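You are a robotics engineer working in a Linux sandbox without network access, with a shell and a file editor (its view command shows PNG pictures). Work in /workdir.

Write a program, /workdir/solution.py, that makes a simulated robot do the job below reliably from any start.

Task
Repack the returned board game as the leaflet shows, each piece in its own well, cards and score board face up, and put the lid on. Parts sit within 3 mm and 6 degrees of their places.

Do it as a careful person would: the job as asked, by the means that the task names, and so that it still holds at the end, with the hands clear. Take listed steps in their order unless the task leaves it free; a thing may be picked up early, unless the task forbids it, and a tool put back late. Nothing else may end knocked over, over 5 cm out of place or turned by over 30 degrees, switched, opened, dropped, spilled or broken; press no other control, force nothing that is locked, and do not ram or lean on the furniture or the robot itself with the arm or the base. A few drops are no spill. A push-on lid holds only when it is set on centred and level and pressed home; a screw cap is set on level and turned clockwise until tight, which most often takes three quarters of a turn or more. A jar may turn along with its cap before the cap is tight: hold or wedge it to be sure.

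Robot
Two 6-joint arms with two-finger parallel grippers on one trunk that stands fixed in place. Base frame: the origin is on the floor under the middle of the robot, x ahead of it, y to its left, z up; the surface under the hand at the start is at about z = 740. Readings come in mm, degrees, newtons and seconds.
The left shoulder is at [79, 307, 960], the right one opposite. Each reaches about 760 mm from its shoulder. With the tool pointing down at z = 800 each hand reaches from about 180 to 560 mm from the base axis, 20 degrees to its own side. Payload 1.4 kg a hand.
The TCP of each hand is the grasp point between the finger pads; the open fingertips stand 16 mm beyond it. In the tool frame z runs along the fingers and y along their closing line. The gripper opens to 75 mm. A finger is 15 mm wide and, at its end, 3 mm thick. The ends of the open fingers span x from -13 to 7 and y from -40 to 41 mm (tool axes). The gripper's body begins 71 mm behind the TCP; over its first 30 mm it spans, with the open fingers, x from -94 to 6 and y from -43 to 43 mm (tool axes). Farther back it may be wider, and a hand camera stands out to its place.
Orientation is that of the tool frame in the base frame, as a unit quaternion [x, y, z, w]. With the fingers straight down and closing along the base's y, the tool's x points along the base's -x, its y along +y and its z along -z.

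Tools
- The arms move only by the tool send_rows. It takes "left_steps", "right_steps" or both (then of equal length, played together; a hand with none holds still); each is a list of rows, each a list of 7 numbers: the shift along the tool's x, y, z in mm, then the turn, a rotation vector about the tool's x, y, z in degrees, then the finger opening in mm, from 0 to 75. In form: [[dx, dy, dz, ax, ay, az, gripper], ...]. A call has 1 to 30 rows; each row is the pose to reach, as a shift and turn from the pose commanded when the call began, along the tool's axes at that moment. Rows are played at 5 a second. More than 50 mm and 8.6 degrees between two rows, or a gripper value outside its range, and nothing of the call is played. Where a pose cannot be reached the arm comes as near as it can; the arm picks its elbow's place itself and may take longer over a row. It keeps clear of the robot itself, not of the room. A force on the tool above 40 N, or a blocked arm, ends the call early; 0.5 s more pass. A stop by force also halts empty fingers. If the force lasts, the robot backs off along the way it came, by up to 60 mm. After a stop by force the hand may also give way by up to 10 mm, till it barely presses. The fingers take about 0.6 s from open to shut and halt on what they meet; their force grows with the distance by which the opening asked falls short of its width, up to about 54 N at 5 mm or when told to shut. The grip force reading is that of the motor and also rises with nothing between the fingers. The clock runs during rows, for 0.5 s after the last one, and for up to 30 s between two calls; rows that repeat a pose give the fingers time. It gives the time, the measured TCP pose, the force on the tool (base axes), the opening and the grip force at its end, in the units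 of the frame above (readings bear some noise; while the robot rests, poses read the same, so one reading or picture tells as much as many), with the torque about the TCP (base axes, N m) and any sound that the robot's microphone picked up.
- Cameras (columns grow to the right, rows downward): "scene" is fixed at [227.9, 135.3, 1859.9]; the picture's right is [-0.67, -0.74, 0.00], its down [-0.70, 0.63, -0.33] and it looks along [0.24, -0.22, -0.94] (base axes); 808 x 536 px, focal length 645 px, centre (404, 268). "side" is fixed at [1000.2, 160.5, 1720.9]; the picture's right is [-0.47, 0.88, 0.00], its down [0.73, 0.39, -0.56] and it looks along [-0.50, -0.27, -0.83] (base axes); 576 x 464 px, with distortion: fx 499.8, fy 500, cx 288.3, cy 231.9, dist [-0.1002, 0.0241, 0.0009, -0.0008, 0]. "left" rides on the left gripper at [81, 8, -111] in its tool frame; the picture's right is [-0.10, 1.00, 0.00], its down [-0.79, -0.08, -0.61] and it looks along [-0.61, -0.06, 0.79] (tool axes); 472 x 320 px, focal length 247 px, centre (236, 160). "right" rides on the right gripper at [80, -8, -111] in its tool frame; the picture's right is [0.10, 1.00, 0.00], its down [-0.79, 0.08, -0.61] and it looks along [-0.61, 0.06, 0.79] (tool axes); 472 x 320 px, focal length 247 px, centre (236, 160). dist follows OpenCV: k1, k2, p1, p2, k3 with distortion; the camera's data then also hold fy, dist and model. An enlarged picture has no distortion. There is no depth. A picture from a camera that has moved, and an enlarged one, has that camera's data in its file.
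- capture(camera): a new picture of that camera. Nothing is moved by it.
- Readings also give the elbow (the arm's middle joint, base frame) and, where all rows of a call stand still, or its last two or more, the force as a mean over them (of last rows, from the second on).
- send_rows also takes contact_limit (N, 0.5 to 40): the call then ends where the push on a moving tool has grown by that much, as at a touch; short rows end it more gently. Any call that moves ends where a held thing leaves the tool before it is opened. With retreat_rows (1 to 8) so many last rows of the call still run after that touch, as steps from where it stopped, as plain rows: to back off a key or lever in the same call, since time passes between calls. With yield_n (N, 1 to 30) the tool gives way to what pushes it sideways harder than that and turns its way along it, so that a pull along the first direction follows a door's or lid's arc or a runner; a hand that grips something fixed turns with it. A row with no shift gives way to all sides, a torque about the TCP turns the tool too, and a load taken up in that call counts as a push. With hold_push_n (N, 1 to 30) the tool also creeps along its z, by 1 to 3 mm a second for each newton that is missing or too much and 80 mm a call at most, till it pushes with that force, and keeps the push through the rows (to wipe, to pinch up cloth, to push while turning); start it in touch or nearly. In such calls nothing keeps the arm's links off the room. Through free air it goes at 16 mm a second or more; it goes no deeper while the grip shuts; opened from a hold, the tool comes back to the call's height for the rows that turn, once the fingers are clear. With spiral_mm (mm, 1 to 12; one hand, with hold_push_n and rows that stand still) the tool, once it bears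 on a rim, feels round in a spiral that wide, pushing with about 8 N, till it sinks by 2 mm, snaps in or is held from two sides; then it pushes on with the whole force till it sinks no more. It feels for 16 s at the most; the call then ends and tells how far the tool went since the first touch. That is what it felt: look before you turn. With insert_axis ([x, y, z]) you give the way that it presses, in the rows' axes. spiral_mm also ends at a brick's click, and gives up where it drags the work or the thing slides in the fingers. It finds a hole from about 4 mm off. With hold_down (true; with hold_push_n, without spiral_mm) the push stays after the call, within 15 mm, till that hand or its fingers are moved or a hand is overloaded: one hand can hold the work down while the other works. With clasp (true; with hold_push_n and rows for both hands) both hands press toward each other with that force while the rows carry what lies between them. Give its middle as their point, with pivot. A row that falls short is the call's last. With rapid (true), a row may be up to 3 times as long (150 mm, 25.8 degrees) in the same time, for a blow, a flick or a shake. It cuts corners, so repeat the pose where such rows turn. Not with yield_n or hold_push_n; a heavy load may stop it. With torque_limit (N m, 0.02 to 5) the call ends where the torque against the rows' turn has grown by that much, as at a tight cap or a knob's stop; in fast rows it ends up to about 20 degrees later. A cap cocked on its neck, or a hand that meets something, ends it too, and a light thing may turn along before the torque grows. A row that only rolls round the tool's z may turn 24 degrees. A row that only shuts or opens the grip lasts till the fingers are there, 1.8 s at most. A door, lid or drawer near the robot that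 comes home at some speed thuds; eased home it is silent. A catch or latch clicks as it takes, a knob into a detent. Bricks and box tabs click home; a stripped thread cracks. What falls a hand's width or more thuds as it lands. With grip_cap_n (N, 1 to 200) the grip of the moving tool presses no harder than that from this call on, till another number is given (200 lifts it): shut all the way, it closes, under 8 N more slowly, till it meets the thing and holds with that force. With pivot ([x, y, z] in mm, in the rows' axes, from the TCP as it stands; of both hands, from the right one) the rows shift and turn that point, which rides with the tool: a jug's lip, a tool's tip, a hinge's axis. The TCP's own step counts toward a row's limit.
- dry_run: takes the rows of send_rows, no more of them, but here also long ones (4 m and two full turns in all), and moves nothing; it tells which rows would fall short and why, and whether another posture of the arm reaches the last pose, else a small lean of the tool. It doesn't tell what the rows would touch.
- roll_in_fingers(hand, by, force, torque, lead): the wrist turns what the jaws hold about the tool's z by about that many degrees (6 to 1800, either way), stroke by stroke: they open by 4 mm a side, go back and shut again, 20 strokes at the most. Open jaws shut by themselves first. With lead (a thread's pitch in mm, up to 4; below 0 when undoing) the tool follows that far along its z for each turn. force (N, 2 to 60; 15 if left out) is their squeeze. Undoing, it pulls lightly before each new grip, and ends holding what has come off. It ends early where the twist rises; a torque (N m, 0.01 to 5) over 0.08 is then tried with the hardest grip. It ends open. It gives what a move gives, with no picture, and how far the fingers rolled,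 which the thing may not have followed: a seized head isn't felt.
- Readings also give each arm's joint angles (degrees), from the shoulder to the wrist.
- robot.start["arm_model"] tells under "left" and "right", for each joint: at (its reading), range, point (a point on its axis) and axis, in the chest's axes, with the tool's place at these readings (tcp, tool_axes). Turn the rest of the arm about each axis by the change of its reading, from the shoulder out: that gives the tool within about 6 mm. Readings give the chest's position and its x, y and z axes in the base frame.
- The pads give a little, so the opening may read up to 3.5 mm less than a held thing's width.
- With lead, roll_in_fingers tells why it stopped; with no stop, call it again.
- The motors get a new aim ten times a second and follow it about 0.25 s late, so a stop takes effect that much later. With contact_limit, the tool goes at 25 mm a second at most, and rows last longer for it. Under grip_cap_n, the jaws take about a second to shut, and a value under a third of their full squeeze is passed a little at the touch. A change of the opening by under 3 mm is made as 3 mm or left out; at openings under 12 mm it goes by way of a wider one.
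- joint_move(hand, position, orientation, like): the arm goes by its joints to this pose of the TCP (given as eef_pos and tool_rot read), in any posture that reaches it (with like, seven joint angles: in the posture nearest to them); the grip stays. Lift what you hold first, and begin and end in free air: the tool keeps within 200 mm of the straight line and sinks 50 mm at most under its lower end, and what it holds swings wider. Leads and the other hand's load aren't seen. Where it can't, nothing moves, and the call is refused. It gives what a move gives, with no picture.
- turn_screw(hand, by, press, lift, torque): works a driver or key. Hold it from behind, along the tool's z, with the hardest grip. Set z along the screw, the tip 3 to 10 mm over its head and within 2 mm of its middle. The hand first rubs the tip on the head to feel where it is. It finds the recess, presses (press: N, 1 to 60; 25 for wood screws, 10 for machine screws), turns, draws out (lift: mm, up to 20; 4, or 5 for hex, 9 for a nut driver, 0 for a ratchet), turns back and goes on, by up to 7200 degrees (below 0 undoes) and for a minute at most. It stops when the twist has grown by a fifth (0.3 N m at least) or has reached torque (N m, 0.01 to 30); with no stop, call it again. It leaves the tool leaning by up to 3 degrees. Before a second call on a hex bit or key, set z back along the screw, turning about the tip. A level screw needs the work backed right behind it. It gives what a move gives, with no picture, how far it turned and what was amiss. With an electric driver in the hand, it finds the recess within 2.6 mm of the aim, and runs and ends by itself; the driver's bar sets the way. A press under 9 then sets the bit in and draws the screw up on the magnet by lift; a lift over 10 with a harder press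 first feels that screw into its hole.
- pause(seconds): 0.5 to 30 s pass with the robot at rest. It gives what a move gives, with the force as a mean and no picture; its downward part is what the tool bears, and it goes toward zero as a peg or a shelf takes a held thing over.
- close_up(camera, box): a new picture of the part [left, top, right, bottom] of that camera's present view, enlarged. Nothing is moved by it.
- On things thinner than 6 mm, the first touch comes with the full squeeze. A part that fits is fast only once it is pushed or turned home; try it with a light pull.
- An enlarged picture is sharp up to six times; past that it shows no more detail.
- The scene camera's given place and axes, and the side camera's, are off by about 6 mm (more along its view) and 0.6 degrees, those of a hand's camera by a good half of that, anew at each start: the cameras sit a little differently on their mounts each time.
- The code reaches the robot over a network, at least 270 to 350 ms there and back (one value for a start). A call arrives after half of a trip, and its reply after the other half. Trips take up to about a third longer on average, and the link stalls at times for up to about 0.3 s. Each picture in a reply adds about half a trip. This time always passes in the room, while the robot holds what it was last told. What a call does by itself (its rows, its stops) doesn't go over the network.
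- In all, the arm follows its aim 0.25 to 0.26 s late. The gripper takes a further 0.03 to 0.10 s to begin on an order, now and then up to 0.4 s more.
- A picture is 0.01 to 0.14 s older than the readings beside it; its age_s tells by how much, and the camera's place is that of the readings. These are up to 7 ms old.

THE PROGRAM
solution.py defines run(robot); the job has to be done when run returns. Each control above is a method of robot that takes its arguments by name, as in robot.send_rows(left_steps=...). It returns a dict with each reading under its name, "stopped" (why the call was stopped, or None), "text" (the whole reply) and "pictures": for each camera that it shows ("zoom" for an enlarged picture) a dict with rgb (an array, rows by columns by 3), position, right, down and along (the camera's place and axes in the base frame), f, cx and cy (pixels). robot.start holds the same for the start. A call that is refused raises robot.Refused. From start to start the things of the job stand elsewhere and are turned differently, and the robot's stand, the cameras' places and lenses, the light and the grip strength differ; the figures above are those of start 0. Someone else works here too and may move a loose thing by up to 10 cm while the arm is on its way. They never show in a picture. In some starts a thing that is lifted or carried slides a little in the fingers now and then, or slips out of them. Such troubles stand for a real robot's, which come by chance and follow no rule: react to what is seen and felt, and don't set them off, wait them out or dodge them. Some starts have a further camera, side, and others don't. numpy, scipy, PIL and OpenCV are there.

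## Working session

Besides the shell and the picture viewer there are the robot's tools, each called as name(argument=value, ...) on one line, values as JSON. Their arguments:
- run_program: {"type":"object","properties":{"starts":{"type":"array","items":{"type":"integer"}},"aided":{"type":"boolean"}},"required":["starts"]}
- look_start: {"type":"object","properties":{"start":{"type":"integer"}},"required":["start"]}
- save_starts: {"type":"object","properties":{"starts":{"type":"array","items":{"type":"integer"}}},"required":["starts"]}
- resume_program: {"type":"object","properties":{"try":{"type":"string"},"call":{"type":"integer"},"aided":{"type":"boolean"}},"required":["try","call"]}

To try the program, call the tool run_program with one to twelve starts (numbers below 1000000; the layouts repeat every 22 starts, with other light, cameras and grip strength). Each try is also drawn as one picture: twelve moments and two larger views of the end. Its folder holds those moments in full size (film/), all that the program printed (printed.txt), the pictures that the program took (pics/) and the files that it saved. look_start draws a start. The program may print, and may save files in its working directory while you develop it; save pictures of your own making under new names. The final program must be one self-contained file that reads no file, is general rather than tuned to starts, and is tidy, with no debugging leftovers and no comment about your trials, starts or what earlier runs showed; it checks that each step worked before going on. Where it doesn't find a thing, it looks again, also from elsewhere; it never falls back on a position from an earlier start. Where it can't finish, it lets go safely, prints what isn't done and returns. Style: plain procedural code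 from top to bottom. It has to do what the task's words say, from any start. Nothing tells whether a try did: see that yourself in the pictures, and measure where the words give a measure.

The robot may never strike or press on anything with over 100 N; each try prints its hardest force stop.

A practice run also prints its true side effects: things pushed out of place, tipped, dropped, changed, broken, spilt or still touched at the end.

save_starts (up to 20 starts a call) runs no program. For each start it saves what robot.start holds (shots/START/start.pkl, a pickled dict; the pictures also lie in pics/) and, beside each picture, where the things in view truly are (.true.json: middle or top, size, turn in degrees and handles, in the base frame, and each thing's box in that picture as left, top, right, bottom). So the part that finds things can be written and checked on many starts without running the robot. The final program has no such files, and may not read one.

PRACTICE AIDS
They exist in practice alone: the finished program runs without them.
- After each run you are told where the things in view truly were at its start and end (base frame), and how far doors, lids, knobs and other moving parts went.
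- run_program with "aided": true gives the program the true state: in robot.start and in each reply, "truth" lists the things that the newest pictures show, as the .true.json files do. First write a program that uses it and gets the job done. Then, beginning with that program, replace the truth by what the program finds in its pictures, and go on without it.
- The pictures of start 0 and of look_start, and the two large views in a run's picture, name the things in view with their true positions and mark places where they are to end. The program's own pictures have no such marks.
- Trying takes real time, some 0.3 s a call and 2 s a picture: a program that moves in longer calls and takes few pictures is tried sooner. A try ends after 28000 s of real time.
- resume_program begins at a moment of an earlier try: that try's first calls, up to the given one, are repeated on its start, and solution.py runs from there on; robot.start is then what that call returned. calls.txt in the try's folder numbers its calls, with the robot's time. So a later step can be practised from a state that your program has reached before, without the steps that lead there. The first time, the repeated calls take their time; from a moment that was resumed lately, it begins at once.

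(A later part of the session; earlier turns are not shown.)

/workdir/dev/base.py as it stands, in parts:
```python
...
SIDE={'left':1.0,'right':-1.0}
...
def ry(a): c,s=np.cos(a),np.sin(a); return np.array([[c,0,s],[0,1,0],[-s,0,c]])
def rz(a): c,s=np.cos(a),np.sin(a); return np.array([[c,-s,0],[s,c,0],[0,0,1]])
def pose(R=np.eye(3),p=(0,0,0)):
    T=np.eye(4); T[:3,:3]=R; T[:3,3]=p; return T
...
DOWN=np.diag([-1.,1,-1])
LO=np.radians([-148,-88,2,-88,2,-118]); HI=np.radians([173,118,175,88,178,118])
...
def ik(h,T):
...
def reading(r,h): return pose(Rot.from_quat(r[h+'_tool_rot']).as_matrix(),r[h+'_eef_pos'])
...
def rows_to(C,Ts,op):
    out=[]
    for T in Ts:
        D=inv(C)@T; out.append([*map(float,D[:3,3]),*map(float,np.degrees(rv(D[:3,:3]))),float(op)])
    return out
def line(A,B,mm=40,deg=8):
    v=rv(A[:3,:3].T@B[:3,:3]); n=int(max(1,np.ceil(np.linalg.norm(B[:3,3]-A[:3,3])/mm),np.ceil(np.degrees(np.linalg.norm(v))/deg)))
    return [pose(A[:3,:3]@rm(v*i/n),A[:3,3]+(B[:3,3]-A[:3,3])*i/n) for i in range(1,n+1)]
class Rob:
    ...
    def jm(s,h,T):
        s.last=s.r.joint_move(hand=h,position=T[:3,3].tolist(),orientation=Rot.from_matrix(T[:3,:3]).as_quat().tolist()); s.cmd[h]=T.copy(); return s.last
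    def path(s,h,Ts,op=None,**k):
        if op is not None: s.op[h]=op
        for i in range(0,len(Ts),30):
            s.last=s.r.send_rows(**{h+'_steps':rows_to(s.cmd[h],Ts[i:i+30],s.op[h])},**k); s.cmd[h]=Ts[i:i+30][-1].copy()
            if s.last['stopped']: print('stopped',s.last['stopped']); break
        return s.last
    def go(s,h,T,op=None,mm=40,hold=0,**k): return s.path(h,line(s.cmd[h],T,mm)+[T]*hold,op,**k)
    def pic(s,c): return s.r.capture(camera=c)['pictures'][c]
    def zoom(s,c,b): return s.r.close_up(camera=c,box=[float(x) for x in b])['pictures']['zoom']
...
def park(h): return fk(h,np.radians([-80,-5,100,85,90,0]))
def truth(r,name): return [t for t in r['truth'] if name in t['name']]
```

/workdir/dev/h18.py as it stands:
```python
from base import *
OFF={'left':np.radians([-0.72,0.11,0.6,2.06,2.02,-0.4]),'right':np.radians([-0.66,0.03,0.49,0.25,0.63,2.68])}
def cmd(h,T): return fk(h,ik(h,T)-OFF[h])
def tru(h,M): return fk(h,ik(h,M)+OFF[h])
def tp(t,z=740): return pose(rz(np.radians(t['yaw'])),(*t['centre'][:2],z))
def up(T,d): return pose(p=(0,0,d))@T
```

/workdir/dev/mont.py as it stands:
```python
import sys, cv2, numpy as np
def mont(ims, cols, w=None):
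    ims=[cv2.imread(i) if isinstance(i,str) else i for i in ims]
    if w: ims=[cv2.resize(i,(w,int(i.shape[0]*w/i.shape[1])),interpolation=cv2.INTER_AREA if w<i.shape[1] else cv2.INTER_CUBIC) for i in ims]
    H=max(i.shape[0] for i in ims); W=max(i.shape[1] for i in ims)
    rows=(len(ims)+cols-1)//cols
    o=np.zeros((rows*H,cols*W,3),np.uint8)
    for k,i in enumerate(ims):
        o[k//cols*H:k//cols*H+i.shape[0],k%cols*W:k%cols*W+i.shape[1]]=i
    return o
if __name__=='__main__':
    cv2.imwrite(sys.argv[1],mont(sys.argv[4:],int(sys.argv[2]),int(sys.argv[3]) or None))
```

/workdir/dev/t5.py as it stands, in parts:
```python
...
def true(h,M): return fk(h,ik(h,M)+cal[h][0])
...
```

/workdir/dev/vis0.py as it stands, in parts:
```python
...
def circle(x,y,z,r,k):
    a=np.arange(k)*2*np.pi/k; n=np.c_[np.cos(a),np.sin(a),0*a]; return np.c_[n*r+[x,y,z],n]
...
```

View /workdir/start0/pics/000_scene.png

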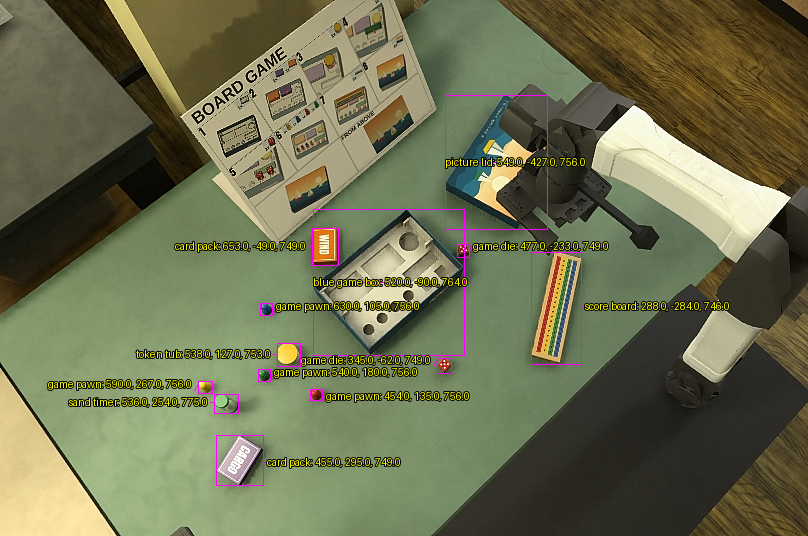

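```bash
cd /workdir; ls v | head -80; python -c "
import sys; sys.path.insert(0,'dev')
from base import *
from mont import mont
d=pickle.load(open('runs/009_start18/data.pkl','rb'))
print({k:(len(v),[type(x) for x in v[0]] if isinstance(v,list) else type(v)) for k,v in d.items()})
for v in d['v']: print([x if isinstance(x,(str,int,float)) else '' for x in v], [ (x['f']) for x in v if isinstance(x,dict) and 'f' in x])
d=pickle.load(open('runs/005_start1/data.pkl','rb'))
print(type(d), d.keys() if isinstance(d,dict) else len(d))
"; cat shots/0/pics/*scene.true.json | head -60; cat runs/009_start18/solution.py 2>/dev/null | head -50
```

```text
a.png
b.png
c.png
{'v': (7, [<class 'dict'>, <class 'dict'>, <class 'dict'>]), 'f': (4, [<class 'float'>, <class 'numpy.ndarray'>, <class 'dict'>, <class 'dict'>]), 'g': (1, [<class 'numpy.ndarray'>, <class 'dict'>, <class 'dict'>])}
['', '', ''] [247.2, 1098.6]
['', '', ''] [247.2, 1098.6]
['', '', ''] [247.2, 608.5]
['', '', ''] [247.2, 1098.6]
['', '', ''] [247.2, 659.2]
['', '', ''] [247.2, 565.0]
['', '', ''] [247.2, 565.0]
<class 'dict'> dict_keys(['scene', 'truth', 'z'])
{"time_s": 0.0, "things": [{"name": "blue game box", "centre": [520.0, -90.0, 764.0], "size": [220.0, 150.0, 48.0], "yaw": -90.0, "tilt": 0, "foot_top_z": [740.0, 788.0], "box": [313, 209, 464, 355]}, {"name": "game pawn", "centre": [540.0, 180.0, 756.0], "size": [18.0, 18.0, 32.0], "yaw": 149.0, "tilt": 0, "foot_top_z": [740.0, 772.0], "box": [258, 369, 270, 381]}, {"name": "game pawn", "centre": [454.0, 135.0, 756.0], "size": [18.0, 18.0, 32.0], "yaw": -132.0, "tilt": 0, "foot_top_z": [740.0, 772.0], "box": [310, 389, 322, 400]}, {"name": "game pawn", "centre": [630.0, 105.0, 756.0], "size": [18.0, 18.0, 32.0], "yaw": -15.0, "tilt": 0, "foot_top_z": [740.0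, 772.0], "box": [260, 303, 272, 315]}, {"name": "game pawn", "centre": [590.0, 267.0, 756.0], "size": [18.0, 18.0, 32.0], "yaw": -69.0, "tilt": 0, "foot_top_z": [740.0, 772.0], "box": [198, 381, 212, 393]}, {"name": "game die", "centre": [345.0, -62.0, 749.0], "size": [18.0, 18.0, 18.0], "yaw": 5.0, "tilt": 0, "foot_top_z": [740.0, 758.0], "box": [437, 358, 451, 373]}, {"name": "game die", "centre": [477.0, -233.0, 749.0], "size": [18.0, 18.0, 18.0], "yaw": -30.0, "tilt": 0, "foot_top_z": [740.0, 758.0], "box": [457, 244, 469, 257]}, {"name": "sand timer", "centre": [536.0, 254.0, 775.0], "size": [22.0, 22.0, 70.0], "yaw": -60.0, "tilt": 0, "foot_top_z": [740.0, 810.0], "box": [214, 394, 238, 413]}, {"name": "token tub", "centre": [538.0, 127.0, 753.0], "size": [36.0, 36.0, 26.0], "yaw": 75.0, "tilt": 0, "foot_top_z": [740.0, 766.0], "box": [277, 343, 300, 366]}, {"name": "card pack", "centre": [653.0, -49.0, 749.0], "size": [66.0, 45.0, 18.0], "yaw": 141.0, "tilt": 0, "foot_top_z": [740.0, 758.0], "box": [312, 228, 338, 265]}, {"name": "card pack", "centre": [455.0, 295.0, 749.0], "size": [66.0, 45.0, 18.0], "yaw": 108.0, "tilt": 0, "foot_top_z": [740.0, 758.0], "box": [216, 435, 263, 485]}, {"name": "score board", "centre": [288.0, -284.0, 746.0], "size": [200.0, 50.0, 12.0], "yaw": -58.0, "tilt": 0, "foot_top_z": [740.0, 752.0], "box": [531, 252, 581, 364]}, {"name": "picture lid", "centre": [549.0, -427.0, 756.0], "size": [226.0, 156.0, 32.0], "yaw": 106.0, "tilt": 0, "foot_top_z": [740.0, 772.0], "box": [445, 95, 547, 229]}]}import sys; sys.path.insert(0,'/workdir/dev')
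from base import *
def run(robot):
    R=Rob(robot); out={'v':[],'f':[],'g':[]}
    for h in SIDE: R.jm(h,park(h))
    r=robot.capture(camera='scene'); tr=r['truth']
    def look(h,t,p,w,tilt=20,az=None):
        az=np.arctan2(p[1]-300*SIDE[h],p[0]-60) if az is None else az
        Rm=rz(az)@ry(np.radians(-tilt))@DOWN
        T=pose(Rm,np.array(p)-Rm@[0,0,85]); R.jm(h,T)
        c=R.pic(h); u=proj(c,p); z=R.zoom(h,[u[0]-w*1.475,u[1]-w,u[0]+w*1.475,u[1]+w]); out['v'].append((t,c,z))
    for t in tr:
        if t['centre'][:2] in ([515,106],[479,172],[491,374],[387,75],[389,201]): look('left',t,t['centre'],{'sand timer':65,'card pack':60}.get(t['name'],36),25 if 'timer' not in t['name'] else 10)
    R.jm('left',park('left'))
    b=truth(r,'box')[0]; B=pose(rz(np.radians(b['yaw'])),(*b['centre'][:2],740))
    look('right',b,(B@[95,32,40,1])[:3],70,15); look('right',b,(B@[50,-30,22,1])[:3],70,15)
    # fingers of the right hand: own camera, and seen by the left camera
    T=pose(rz(np.radians(60))@DOWN,(380,-20,900)); R.jm('right',T)
    for op in (75,40,20,0):
        R.go('right',T,op,hold=5); w=max(45,op*.8+10); out['f'].append((R.last['right_gripper_width'],reading(R.last,'right'),R.pic('right'),R.zoom('right',[236-w*1.475,150-w,236+w*1.475,150+w])))
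    R.go('right',T,20,hold=5)
    T=pose(rz(np.radians(35))@DOWN,(370,-30,900)); R.go('right',T,20,hold=1)
    pickle.dump(out,open('data.pkl','wb')); Rm=rz(np.radians(-55))@ry(np.radians(-52))@DOWN; L=pose(Rm,np.array([370,-30,925])-Rm@[-.61,0,.79]*260-Rm@[80,8,-111]); R.jm('left',L)
    out['g'].append((reading(R.last,'right'),R.pic('left'),R.zoom('left',[236-80,160-40,236+80,160+68])))
    pickle.dump(out,open('data.pkl','wb'))
```

```bash
cd /workdir; python -c "
import sys; sys.path.insert(0,'dev')
from base import *
from mont import mont
d=pickle.load(open('runs/009_start18/data.pkl','rb'))
ims=[v[2]['rgb'][...,::-1] for v in d['v']]+[d['f'][0][2]['rgb'][...,::-1]]+[v[3]['rgb'][...,::-1] for v in d['f']]
cv2.imwrite('v/a.png',mont(ims,3))
ims=[]
for s in (1,2,6):
    d=pickle.load(open('runs/005_start%d/data.pkl'%s,'rb'))
    z=d['z']; print(type(z[0]),len(z))
    for e in z:
        c=[x for x in e if isinstance(x,dict) and 'rgb' in x][0] if not isinstance(e,dict) else e
        ims.append(c['rgb'][:,136:672,::-1])
cv2.imwrite('v/b.png',mont(ims,8,180))
"
```

```text
<class 'tuple'> 13
<class 'tuple'> 13
<class 'tuple'> 13
```

View /workdir/v/a.png

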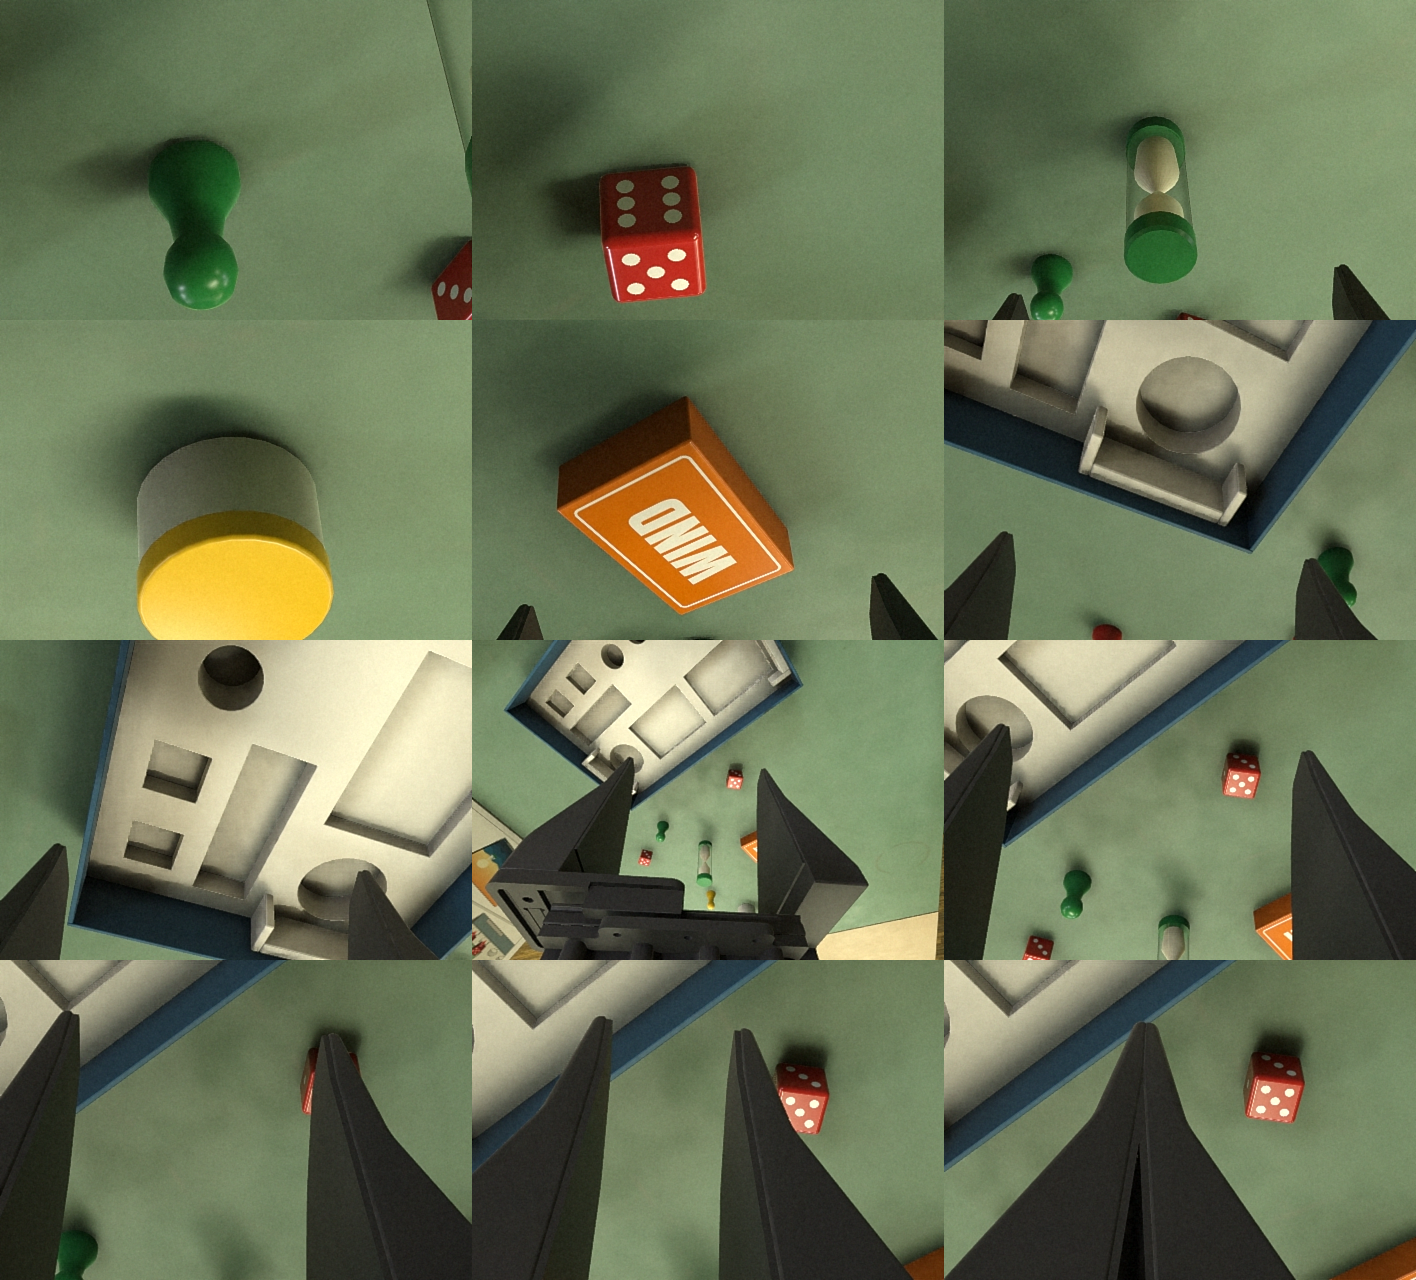

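View /workdir/v/b.png

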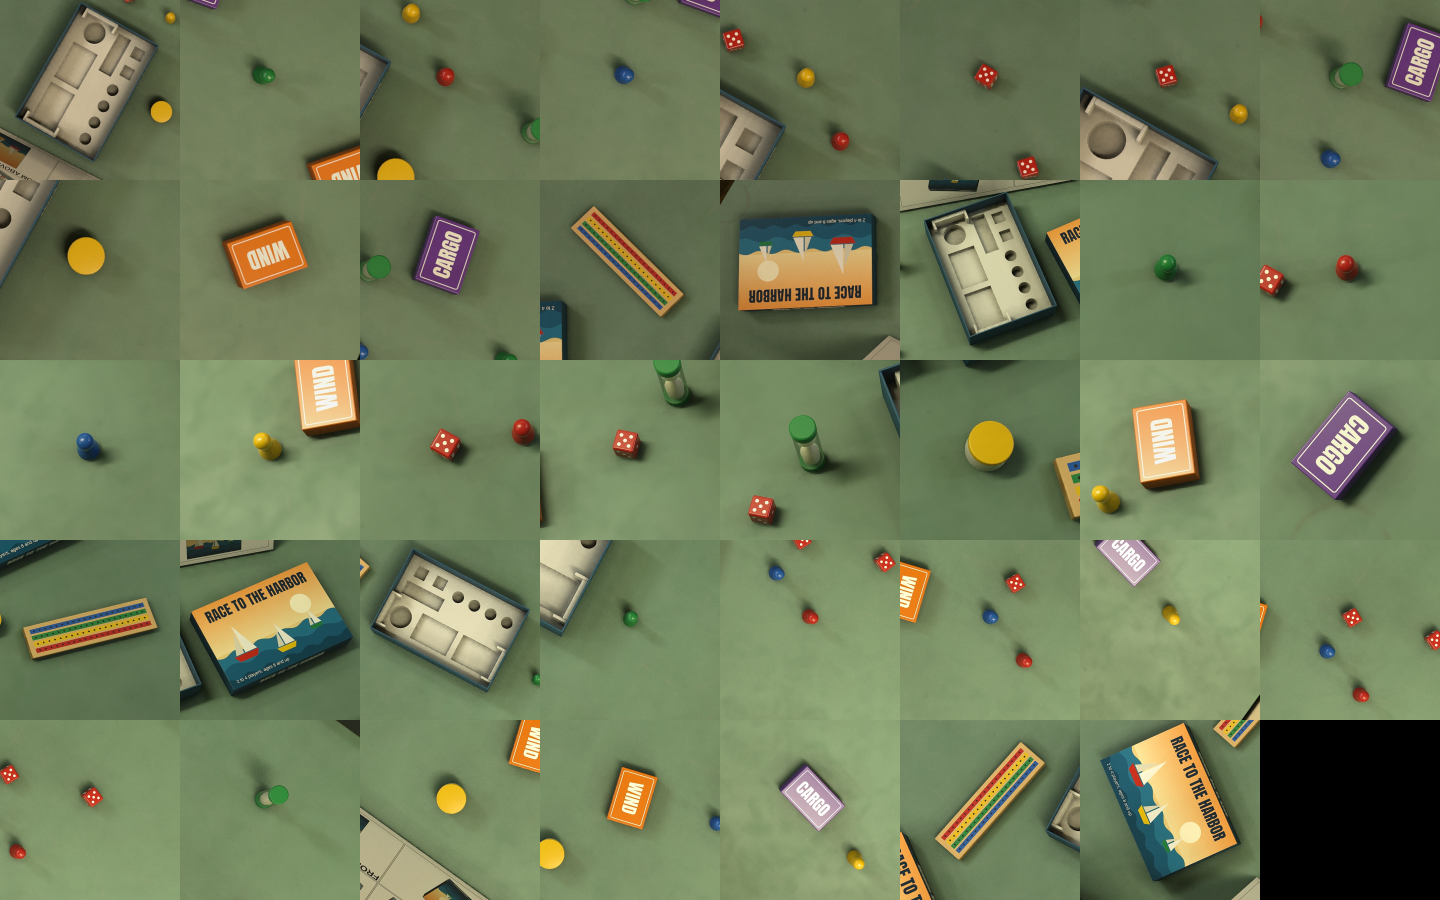

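```bash
cd /workdir; ls runs/003_start4 runs/003_start4/pics runs/004_start4/pics runs/006_start1 runs/006_start1/pics | head -90; cat dev/tab.py | head -30
```

```text
runs/003_start4:
calls.txt
film
film.png
pics
printed.txt
solution.py

runs/003_start4/pics:
000_left.json
000_left.png
000_right.json
000_right.png
000_scene.json
000_scene.png
000_side.json
000_side.png
001_zoom.json
001_zoom.png
002_zoom.json
002_zoom.png
003_zoom.json
003_zoom.png
004_zoom.json
004_zoom.png
005_zoom.json
005_zoom.png
006_zoom.json
006_zoom.png

runs/004_start4/pics:
000_left.json
000_left.png
000_right.json
000_right.png
000_scene.json
000_scene.png
000_side.json
000_side.png
004_left.json
004_left.png

runs/006_start1:
calls.txt
data.pkl
film
film.png
pics
printed.txt
solution.py

runs/006_start1/pics:
000_left.json
000_left.png
000_right.json
000_right.png
000_scene.json
000_scene.png
000_side.json
000_side.png
079_zoom.json
079_zoom.png
080_right.json
080_right.png
083_zoom.json
083_zoom.png
084_right.json
084_right.png
087_zoom.json
087_zoom.png
088_right.json
088_right.png
090_zoom.json
090_zoom.png
091_right.json
091_right.png
import json,glob,pickle,numpy as np
for s in range(0,26):
    th={}
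    for f in glob.glob(f'shots/{s}/pics/*.true.json'):
        for t in json.load(open(f))['things']:
            th[(t['name'],tuple(t['centre']))]=t
    d=pickle.load(open(f'shots/{s}/start.pkl','rb'))
    print(s,len(th),'cams',list(d['pictures']),'scene',d['pictures']['scene']['position'],d['pictures']['scene']['f'],d['pictures']['scene']['rgb'].shape, 'chest',d['chest position'])
    print('   ',' | '.join(f"{t['name'].split()[-1]} {t['centre'][0]:.0f},{t['centre'][1]:.0f}"+(f" y{t['yaw']:.0f}" if t['name'].split()[-1] in('box','lid','board') else '')+(f" T{t['tilt']}" if t['tilt'] else '') for k,t in sorted(th.items())))
    print('   ',set((t['name'],tuple(t['size']),t['foot_top_z'][0]) for t in th.values()) if s in (0,1,5) else set(t['foot_top_z'][0] for t in th.values()))
```

```bash
cd /workdir; python -c "
import sys; sys.path.insert(0,'dev')
from base import *
from mont import mont
import glob,json
cv2.imwrite('v/a.png',mont(sorted(glob.glob('runs/003_start4/pics/*zoom.png')),3,520))
# layouts from above
ims=[]; LAY={}
for s in range(22):
    th={}
    for k in (s,s+22):
      for f in glob.glob(f'shots/{k}/pics/*.true.json'):
        for t in json.load(open(f))['things']: th[(t['name'],tuple(t['centre']))]=t
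    LAY[s]=list(th.values())
    im=np.full((260,330,3),255,np.uint8); P=lambda p:(int(165-p[1]/4),int(235-p[0]/4))
    for y in (300,-300):
        cv2.circle(im,P((60,y)),490//4,(200,200,200),1); cv2.circle(im,P((60,y)),3,(0,0,0),-1)
    for t in th.values():
        a=np.radians(t['yaw']); c=np.array(t['centre'][:2]); V=[c+rz(a)[:2,:2]@(np.array(t['size'][:2])*k/2) for k in ((1,1),(1,-1),(-1,-1),(-1,1))]
        col={'box':(150,80,0),'lid':(0,150,255),'board':(0,160,160),'pack':(160,0,160),'die':(0,0,255),'timer':(0,160,0),'tub':(0,200,220)}.get(t['name'].split()[-1],(0,0,0))
        cv2.polylines(im,[np.array([P(v) for v in V])],True,col,2)
        if t['size'][0]>100: cv2.line(im,P(c),P(c+rz(a)[:2,1]*t['size'][1]/2),col,1)
    cv2.putText(im,'%d n=%d'%(s,len(th)),(5,15),0,.5,(0,0,0)); ims.append(im)
pickle.dump(LAY,open('dev/layouts.pkl','wb'))
cv2.imwrite('v/b.png',mont(ims,5))
"
```

```text
(no output)
```

View /workdir/v/a.png

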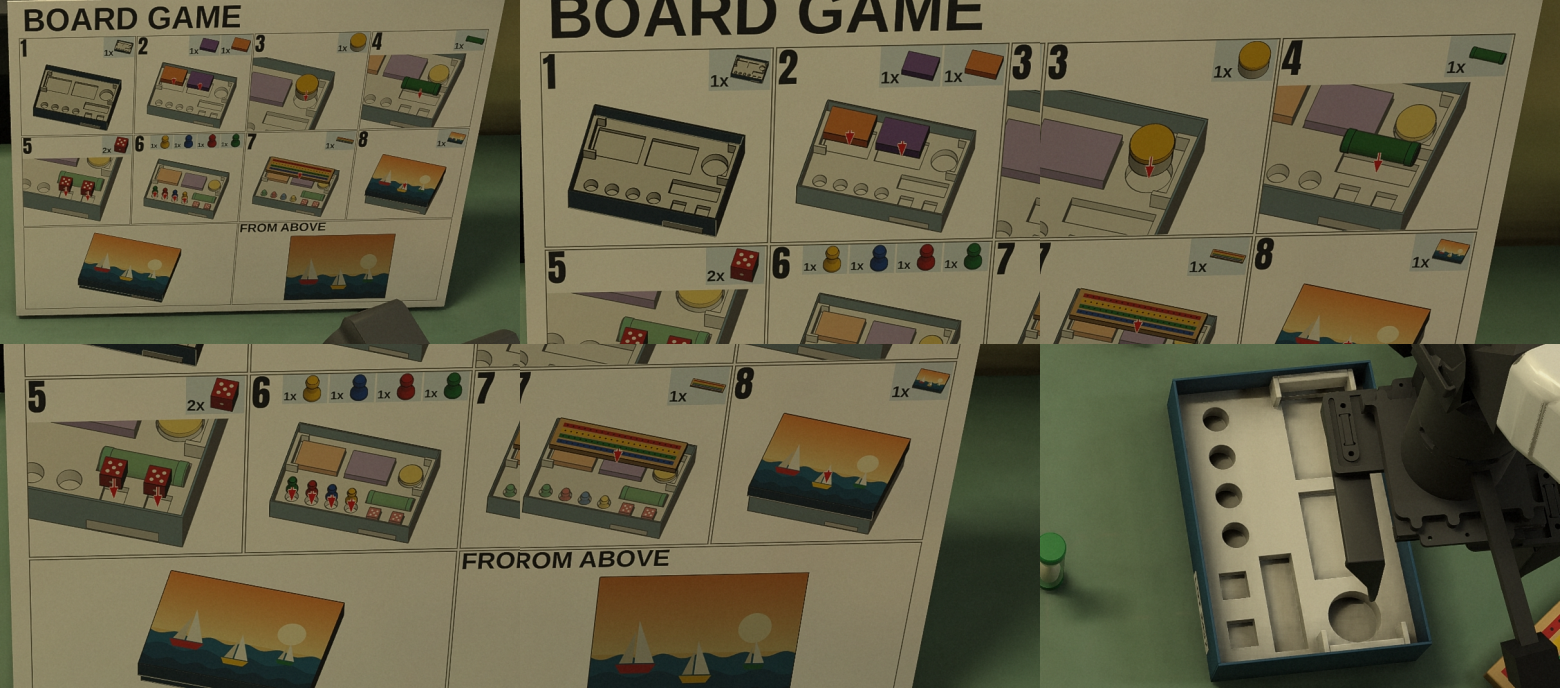

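View /workdir/v/b.png

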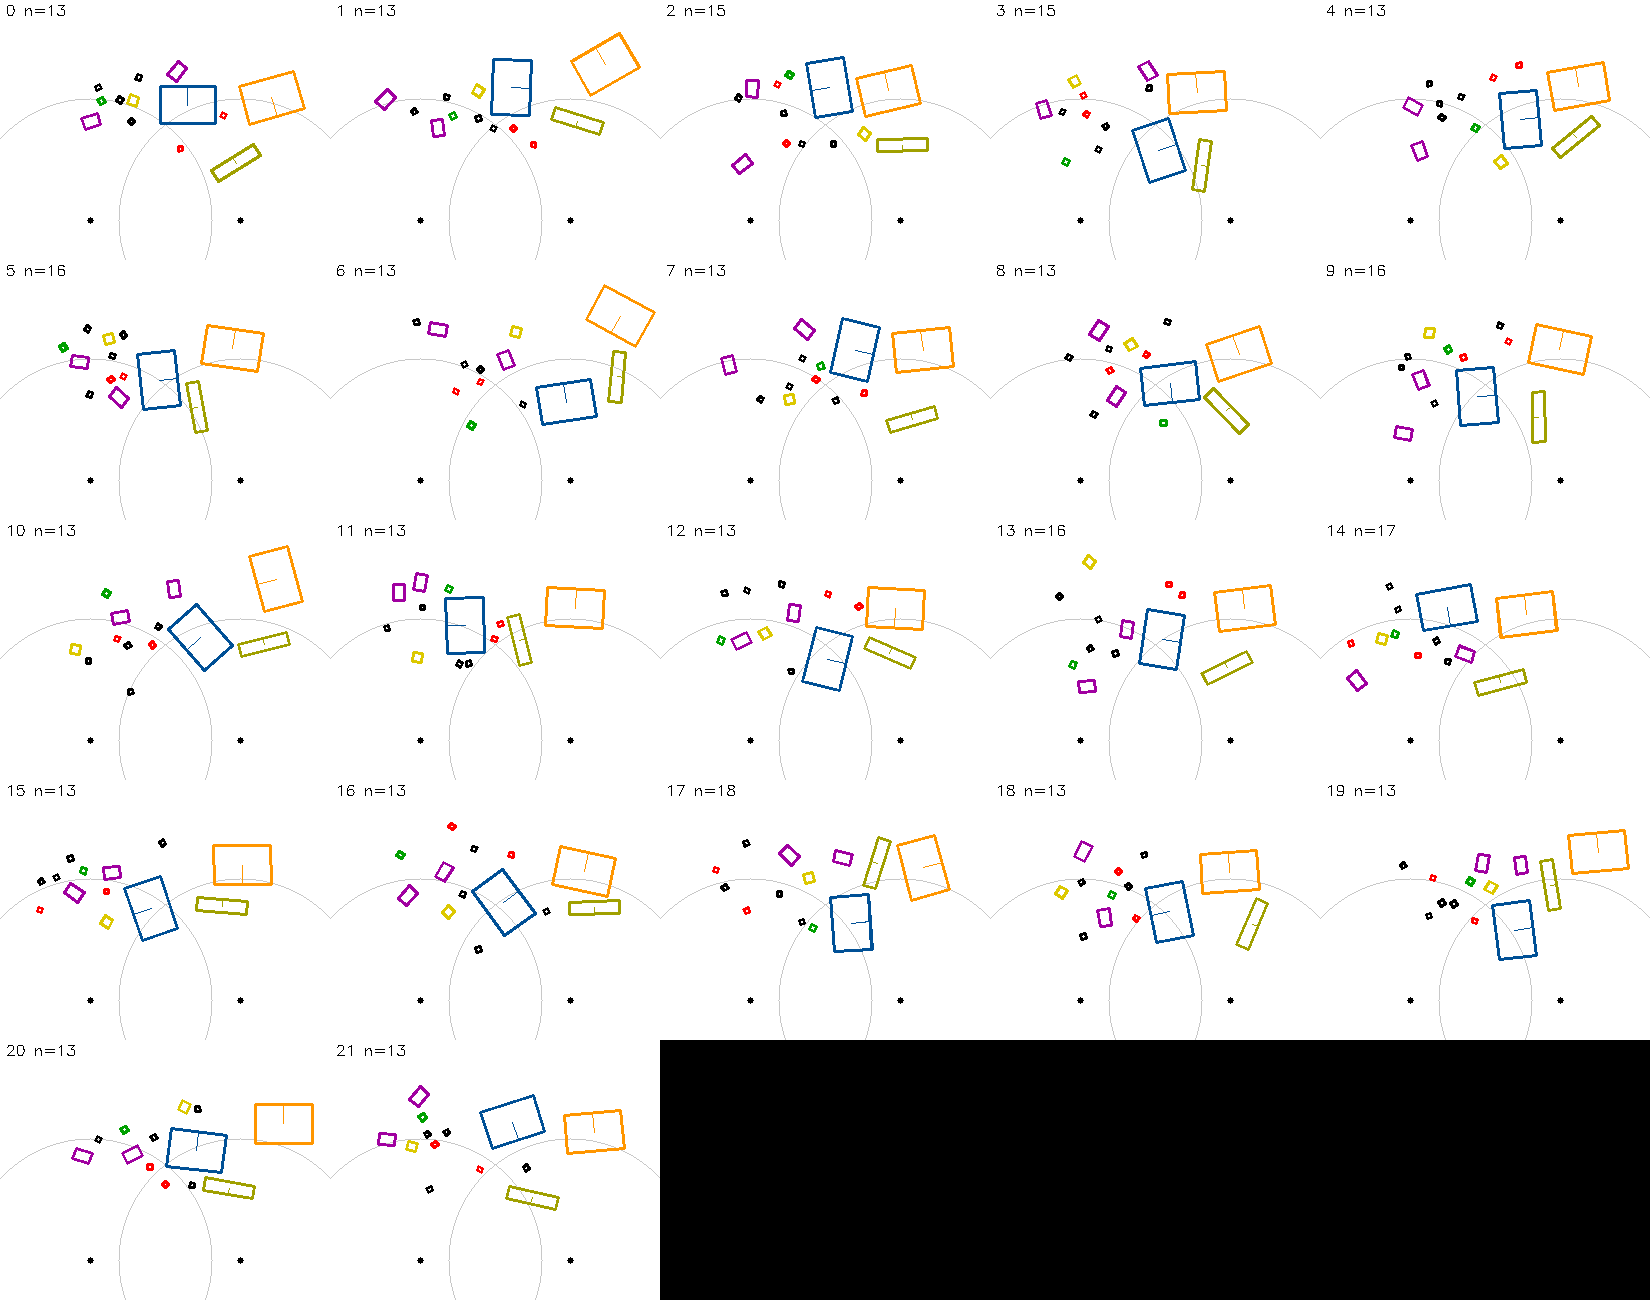

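```bash
cd /workdir; cat > solution.py <<'EOF'
import sys; sys.path.insert(0,'/workdir/dev')
from h18 import *
def run(robot):
    R=Rob(robot); f=open('log.txt','w'); pics=[]
    def st(tag,*names):
        r=robot.capture(camera='scene')
        print(tag,[(t['centre'],t['yaw'],t['tilt']) for n in names for t in truth(r,n)],[((tru(h,reading(R.last,h))@[-4.5,0,16,1])[:3],R.last[h+'_wrist_force']) for h in SIDE],file=f,flush=True); return r
    for h in SIDE: R.jm(h,park(h))
    r=st('start','box','lid'); B=tp(truth(r,'box')[0]); L=tp(truth(r,'lid')[0])
    h='right'
    G=pose(DOWN,(0,-74,48))
    R.jm(h,cmd(h,up(B@G,60))); R.go(h,cmd(h,up(B@G,60)),24,hold=3); R.go(h,cmd(h,B@G),mm=15,hold=2); R.go(h,R.cmd[h],0,hold=5)
    B2=pose(rz(np.radians(90)),(280,-100,740))
    R.path(h,[cmd(h,T@G) for T in line(B,B2,6,3)]+[cmd(h,B2@G)]*3)
    R.go(h,R.cmd[h],24,hold=4); R.go(h,cmd(h,up(B2@G,70)),mm=15,hold=1); st('rel','box')
    T=pose(rz(0.)@ry(-.2)@DOWN,(560,-290,772+16))
    R.go(h,cmd(h,up(T,70)),75,hold=2); R.go(h,cmd(h,up(T,-12)),mm=10,hold=2)
    T2=pose(T[:3,:3],(460,-170,788)); R.path(h,[cmd(h,up(t,-12)) for t in line(T,T2,6)]+[cmd(h,up(T2,-12))]*2)
    R.go(h,cmd(h,up(T2,60)),mm=15,hold=1); R.jm(h,park(h)); r=st('up','lid','box')
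    L=tp(truth(r,'lid')[0]); B=tp(truth(r,'box')[0])
    if L[1,0]<0: L=L@pose(rz(np.pi))
    def grip(h,gap):
        s=SIDE[h]; Rm=rz(np.pi if s>0 else 0)@ry(np.radians(-48))@DOWN
        return pose(Rm,np.array([s*(113+gap),0,20])-Rm@[-4.5,0,16])
    print([np.degrees(ik(h,L@grip(h,0))) if ik(h,L@grip(h,0)) is not None else None for h in SIDE],file=f,flush=True)
    print([np.degrees(ik(h,B@grip(h,0))) if ik(h,B@grip(h,0)) is not None else None for h in SIDE],file=f,flush=True)
    for h in SIDE:
        R.jm(h,cmd(h,up(L@grip(h,15),70))); R.go(h,cmd(h,L@grip(h,15)),mm=15,hold=1)
    def both(Ls,gaps,**k):
        Ts={h:[cmd(h,l@grip(h,g)) for l,g in zip(Ls,gaps)] for h in SIDE}
        R.last=robot.send_rows(**{h+'_steps':rows_to(R.cmd[h],Ts[h],R.op[h]) for h in SIDE},**k)
        for h in SIDE: R.cmd[h]=Ts[h][-1]
        if R.last['stopped']: print(R.last['stopped'],file=f)
    def snap():
        for h in SIDE: pics.append(R.pic(h))
    g=-12
    both([L]*14,list(np.linspace(15,g,12))+[g]*2); st('clasp','lid'); snap()
    Ls=line(L,up(L,65),6); both(Ls+Ls[-1:]*2,[g]*30); st('lift','lid')
    L2=up(B,58); Ls=line(up(L,65),L2,10,2); both(Ls+Ls[-1:]*3,[g]*30); r=st('over','lid','box'); snap()
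    for k in range(3):
        t=truth(r,'lid')[0]; d=B[:3,3]-t['centre']; d[2]=740+16+52-t['centre'][2]; a=(np.degrees(np.arctan2(B[1,0],B[0,0]))-t['yaw']+90)%180-90
        L3=pose(rz(np.radians(a))@L2[:3,:3],L2[:3,3]+d)
        hi=up(L3,12); hi[0,3]+=4
        both(line(L2,hi,5)+line(hi,L3,2)+[L3]*3,[g]*30); L2=L3; r=st('fix','lid','box')
    snap()
    L3=up(L2,-20); both(line(L2,L3,1.5)+[L3]*3,[g]*30); L2=L3; st('down','lid','box'); snap()
    L3=up(L2,-16); both(line(L2,L3,1.5)+[L3]*3,[g]*30); L2=L3; st('down','lid','box'); snap()
    both([L2]*8,np.linspace(g,15,8)); st('open','lid','box')
    for h in SIDE: R.go(h,up(R.cmd[h],80))
    st('end','lid','box')
    pickle.dump(pics,open('data.pkl','wb'))
EOF
```

```text
(no output)
```

run_program(starts=[18], aided=true)

```text
start 18: the program crashed; ended at 47 s after 20 calls; force stops 0; side effects: none; picture: runs/012_start18/film.png
truly, at the start (base frame, mm): blue game box middle [413.0, -58.0, 764.0], turned 11.0 degrees; game pawn middle [515.0, 106.0, 756.0], turned 36.0 degrees; game pawn middle [640.0, 43.0, 756.0], turned -170.0 degrees; game pawn middle [314.0, 286.0, 756.0], turned 8.0 degrees; game pawn middle [531.0, 294.0, 756.0], turned 124.0 degrees; game die middle [387.0, 75.0, 749.0], turned 54.0 degrees; game die middle [575.0, 147.0, 749.0], turned 41.0 degrees; sand timer middle [479.0, 172.0, 775.0], turned -115.0 degrees; token tub middle [491.0, 374.0, 753.0], turned -122.0 degrees; card pack middle [389.0, 201.0, 749.0], turned -171.0 degrees; card pack middle [653.0, 287.0, 749.0], turned 153.0 degrees; score board middle [364.0, -389.0, 746.0], turned 157.0 degrees; picture lid middle [572.0, -299.0, 756.0], turned -86.0 degrees
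truly, at the end (base frame, mm): blue game box middle [283.0, -97.0, 764.0], turned 87.0 degrees; game pawn middle [515.0, 106.0, 756.0], turned 36.0 degrees; game pawn middle [640.0, 43.0, 756.0], turned -170.0 degrees; game pawn middle [314.0, 286.0, 756.0], turned 8.0 degrees; game pawn middle [531.0, 294.0, 756.0], turned 124.0 degrees; game die middle [387.0, 75.0, 749.0], turned 54.0 degrees; game die middle [575.0, 147.0, 749.0], turned 41.0 degrees; sand timer middle [479.0, 172.0, 775.0], turned -115.0 degrees; token tub middle [491.0, 374.0, 753.0], turned -122.0 degrees; card pack middle [389.0, 201.0, 749.0], turned -171.0 degrees; card pack middle [653.0, 287.0, 749.0], turned 153.0 degrees; score board middle [364.0, -389.0, 746.0], turned 157.0 degrees; picture lid middle [494.0, -182.0, 756.0], turned -85.0 degrees; leaflet middle [816.0, -65.0, 873.0], turned -94.0 degrees
Traceback (most recent call last):
  File "solution.py", line 28, in run
    R.jm(h,cmd(h,up(L@grip(h,15),70))); R.go(h,cmd(h,L@grip(h,15)),mm=15,hold=1)
    ~~~~^^^^^^^^^^^^^^^^^^^^^^^^^^^^^^
  File "/workdir/dev/base.py", line 53, in jm
    s.last=s.r.joint_move(hand=h,position=T[:3,3].tolist(),orientation=Rot.from_matrix(T[:3,:3]).as_quat().tolist()); s.cmd[h]=T.copy(); return s.last
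           ~~~~~~~~~~~~~~^^^^^^^^^^^^^^^^^^^^^^^^^^^^^^^^^^^^^^^^^^^^^^^^^^^^^^^^^^^^^^^^^^^^^^^^^^^^^^^^^^^^^^^^^^^
Refused: it found no way there; nothing moved
```

```bash
cd /workdir; cat runs/012_start18/log.txt; python -c "
import sys; sys.path.insert(0,'dev')
from base import *
# which lid poses can be clasped (tilt, yaw of clasp axis) 
def ok(h,T):
    q=ik(h,T); return q is not None and np.all(q>LO+.06) and np.all(q<HI-.06) and q[2]>np.radians(30)
for half in (113,78):
 for tilt in (48,):
  for yaw in (-45,-30,0,30,45):
    print('half',half,'tilt',tilt,'yaw',yaw)
    for x in (600,550,500,450,400,350,300,250):
        s=''
        for y in range(250,-251,-25):
            good=True
            for z in (760,830):
              for h in SIDE:
                L=pose(rz(np.radians(90+yaw)),(x,y,z)); sg=SIDE[h]; Rm=rz(np.pi if sg>0 else 0)@ry(np.radians(-tilt))@DOWN
                good&=ok(h,L@pose(Rm,np.array([sg*half,0,0])-Rm@[-4.5,0,16]))
            s+='#' if good else '.'
        print('  ',x,s)
" | paste - - - - - - - - - | python -c "
import sys
B=[l.rstrip('\n').split('\t') for l in sys.stdin]
for k in (0,5):
  for r in range(9): print(' | '.join(b[r].ljust(30) for b in B[k:k+5]))
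"
```

```text
start [([413.0, -58.0, 764.0], 11.0, 0), ([572.0, -299.0, 756.0], -86.0, 0)] [(array([  84.19,  495.87, 1004.08]), [1.3, 3.7, 1.1]), (array([  92.09, -503.41, 1002.39]), [2.1, -4.5, 2.5])]
rel [([283.0, -97.0, 764.0], 87.0, 0)] [(array([  84.15,  495.26, 1004.2 ]), [0.6, 1.1, 0.6]), (array([353.79, -97.25, 840.5 ]), [0.2, -0.1, -2.3])]
up [([494.0, -182.0, 756.0], -85.0, 0), ([283.0, -97.0, 764.0], 87.0, 0)] [(array([  84.41,  495.05, 1004.18]), [1.4, 0.8, -0.1]), (array([  92.04, -504.65, 1002.4 ]), [1.1, -3.4, 2.7])]
[array([ 32.17,  55.32,  81.45,   9.37,  53.69, -41.43]), array([ -12.82,   63.34,   63.04,   72.39,   44.97, -115.67])]
[array([ 36.76,  26.04, 139.8 , -17.53,  51.84, -45.03]), array([ -5.07,  18.16, 149.01,  15.12,  42.04, -93.09])]
half 113 tilt 48 yaw -45       | half 113 tilt 48 yaw -30       | half 113 tilt 48 yaw 0         | half 113 tilt 48 yaw 30        | half 113 tilt 48 yaw 45       
   600 .....................   |    600 .....................   |    600 .....................   |    600 .....................   |    600 .....................  
   550 .....................   |    550 .....................   |    550 ....#############....   |    550 .....................   |    550 .....................  
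   500 .....................   |    500 .....................   |    500 ..#################..   |    500 .....................   |    500 .....................  
   450 .....................   |    450 .....................   |    450 ...###############...   |    450 .....................   |    450 .....................  
   400 .....................   |    400 ..........#######....   |    400 ...###############...   |    400 ....#######..........   |    400 .....................  
   350 .....................   |    350 ..........###########   |    350 ....#############....   |    350 ###########..........   |    350 .....................  
   300 .....................   |    300 .........#......####.   |    300 ....#############....   |    300 .####......#.........   |    300 .....................  
   250 .....................   |    250 .................#...   |    250 .....###########.....   |    250 ...#.................   |    250 .....................  
half 78 tilt 48 yaw -45        | half 78 tilt 48 yaw -30        | half 78 tilt 48 yaw 0          | half 78 tilt 48 yaw 30         | half 78 tilt 48 yaw 45        
   600 .....................   |    600 .....................   |    600 .....................   |    600 .....................   |    600 .....................  
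   550 .....................   |    550 .....................   |    550 ....#############....   |    550 .....................   |    550 .....................  
   500 .....................   |    500 .....................   |    500 .###################.   |    500 .....................   |    500 .....................  
   450 .....................   |    450 .....................   |    450 .###################.   |    450 .....................   |    450 .....................  
   400 .....................   |    400 .........########....   |    400 ..#################..   |    400 ....########.........   |    400 .....................  
   350 .....................   |    350 .........###########.   |    350 ..#################..   |    350 .###########.........   |    350 .....................  
   300 .....................   |    300 ........####.....####   |    300 ...###############...   |    300 ####.....####........   |    300 .....................  
   250 .....................   |    250 ........##........##.   |    250 ....#############....   |    250 .##........##........   |    250 .....................  
```

```bash
cd /workdir; python - <<'EOF'
s=open('solution.py').read()
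s=s.replace("""        s=SIDE[h]; Rm=rz(np.pi if s>0 else 0)@ry(np.radians(-48))@DOWN
        return pose(Rm,np.array([s*(113+gap),0,20])-Rm@[-4.5,0,16])""","""        s=SIDE[h]; Rm=ry(np.radians((22 if s>0 else 14)*s))@rz(-np.pi/2)@DOWN
        return pose(Rm,np.array([s*(113+gap),0,14])-Rm@[1,-s*39.5,16])""").replace("@[-4.5,0,16,1]","@[1,-SIDE[h]*39.5,16,1]")
open('solution.py','w').write(s)
EOF
```

```text
(no output)
```

run_program(starts=[18], aided=true)

```text
start 18: the program ran to its end; ended at 99 s after 52 calls; force stops 0; side effects: none; picture: runs/013_start18/film.png
truly, at the start (base frame, mm): blue game box middle [413.0, -58.0, 764.0], turned 11.0 degrees; game pawn middle [515.0, 106.0, 756.0], turned 36.0 degrees; game pawn middle [640.0, 43.0, 756.0], turned -170.0 degrees; game pawn middle [314.0, 286.0, 756.0], turned 8.0 degrees; game pawn middle [531.0, 294.0, 756.0], turned 124.0 degrees; game die middle [387.0, 75.0, 749.0], turned 54.0 degrees; game die middle [575.0, 147.0, 749.0], turned 41.0 degrees; sand timer middle [479.0, 172.0, 775.0], turned -115.0 degrees; token tub middle [491.0, 374.0, 753.0], turned -122.0 degrees; card pack middle [389.0, 201.0, 749.0], turned -171.0 degrees; card pack middle [653.0, 287.0, 749.0], turned 153.0 degrees; score board middle [364.0, -389.0, 746.0], turned 157.0 degrees; picture lid middle [572.0, -299.0, 756.0], turned -86.0 degrees
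truly, at the end (base frame, mm): blue game box middle [154.0, -61.0, 764.0], turned 84.0 degrees; game pawn middle [515.0, 106.0, 756.0], turned 36.0 degrees; game pawn middle [640.0, 43.0, 756.0], turned -170.0 degrees; game pawn middle [314.0, 286.0, 756.0], turned 8.0 degrees; game pawn middle [531.0, 294.0, 756.0], turned 124.0 degrees; game die middle [387.0, 75.0, 749.0], turned 54.0 degrees; game die middle [575.0, 147.0, 749.0], turned 41.0 degrees; sand timer middle [479.0, 172.0, 775.0], turned -115.0 degrees; token tub middle [491.0, 374.0, 753.0], turned -122.0 degrees; card pack middle [389.0, 201.0, 749.0], turned -171.0 degrees; card pack middle [653.0, 287.0, 749.0], turned 153.0 degrees; score board middle [364.0, -389.0, 746.0], turned 157.0 degrees; picture lid middle [316.0, -99.0, 756.0], turned -97.0 degrees
```

```bash
cd /workdir; cat runs/013_start18/log.txt; python -c "
import sys; sys.path.insert(0,'dev')
from base import *
from mont import mont
d=pickle.load(open('runs/013_start18/data.pkl','rb'))
cv2.imwrite('v/a.png',mont([c['rgb'][...,::-1] for c in d[:4]],2))"
```

```text
start [([413.0, -58.0, 764.0], 11.0, 0), ([572.0, -299.0, 756.0], -86.0, 0)] [(array([ 122.17,  483.77, 1002.77]), [1.3, 3.7, 1.1]), (array([ 130.8 , -493.86, 1001.4 ]), [2.1, -4.5, 2.5])]
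rel [([283.0, -98.0, 764.0], 87.0, 0)] [(array([ 122.16,  483.26, 1002.84]), [0.8, 1.2, -0.2]), (array([ 314.8 , -102.84,  840.9 ]), [-0.3, 0.3, -3.4])]
up [([491.0, -181.0, 756.0], -85.0, 0), ([283.0, -98.0, 764.0], 87.0, 0)] [(array([ 122.42,  483.06, 1002.93]), [-0.4, 0.5, -0.6]), (array([ 130.7 , -495.1 , 1001.92]), [1.1, -4.6, 3.1])]
[array([29.64, 69.53, 50.82, 46.72, 72.05, 36.7 ]), array([ -8.28,  65.82,  54.75,  62.71,  76.38, -13.68])]
[array([ 33.19,  33.34, 122.8 ,  12.37,  71.11,  32.11]), array([  1.  ,  21.57, 138.64,  18.8 ,  76.03,   4.12])]
clasp [([491.0, -181.0, 756.0], -85.0, 0)] [(array([473.42, -60.83, 760.5 ]), [-5.2, 12.7, 19.9]), (array([ 499.52, -301.03,  750.92]), [2.7, -6.4, 4.4])]
lift [([493.0, -183.0, 804.0], -84.0, 4)] [(array([476.4 , -64.68, 806.19]), [1.2, 4.1, -4.4]), (array([ 503.5 , -296.67,  810.05]), [1.2, -4.8, -3.4])]
over [([303.0, -103.0, 799.0], -95.0, 7), ([154.0, -61.0, 764.0], 85.0, 0)] [(array([293.16,  15.99, 801.4 ]), [9.1, 3.5, -2.0]), (array([ 289.19, -214.85,  803.28]), [6.9, -8.2, -0.5])]
fix [([300.0, -97.0, 813.0], -94.0, 21), ([154.0, -60.0, 764.0], 86.0, 0)] [(array([273.78,  22.63, 812.9 ]), [4.9, 7.5, 3.3]), (array([ 282.51, -209.53,  814.24]), [4.3, -8.5, 5.7])]
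fix [([316.0, -99.0, 756.0], -97.0, 0), ([154.0, -61.0, 764.0], 84.0, 0)] [(array([246.07,   9.39, 815.76]), [0.8, 1.2, 2.6]), (array([ 246.34, -196.43,  816.08]), [-0.4, -0.7, 2.7])]
fix [([316.0, -99.0, 756.0], -97.0, 0), ([154.0, -61.0, 764.0], 84.0, 0)] [(array([203.98,   8.32, 869.13]), [-0.9, 2.7, 1.4]), (array([ 220.86, -195.28,  868.23]), [-0.4, -0.2, 1.9])]
down [([316.0, -99.0, 756.0], -97.0, 0), ([154.0, -61.0, 764.0], 84.0, 0)] [(array([204.7 ,   7.51, 849.34]), [0.2, 0.2, 3.5]), (array([ 219.96, -194.34,  849.02]), [0.1, 0.2, 2.6])]
down [([316.0, -99.0, 756.0], -97.0, 0), ([154.0, -61.0, 764.0], 84.0, 0)] [(array([203.73,   7.84, 833.46]), [0.7, -0.4, 3.9]), (array([ 219.88, -194.74,  832.43]), [-0.8, 0.5, 2.6])]
open [([316.0, -99.0, 756.0], -97.0, 0), ([154.0, -61.0, 764.0], 84.0, 0)] [(array([206.19,  35.06, 831.33]), [4.1, -3.4, -2.2]), (array([ 222.77, -222.64,  830.87]), [-2.7, 0.8, 0.4])]
end [([316.0, -99.0, 756.0], -97.0, 0), ([154.0, -61.0, 764.0], 84.0, 0)] [(array([205.91,  34.29, 909.41]), [0.8, 0.9, -2.9]), (array([ 231.67, -222.33,  907.1 ]), [0.5, 1.1, -1.9])]
```

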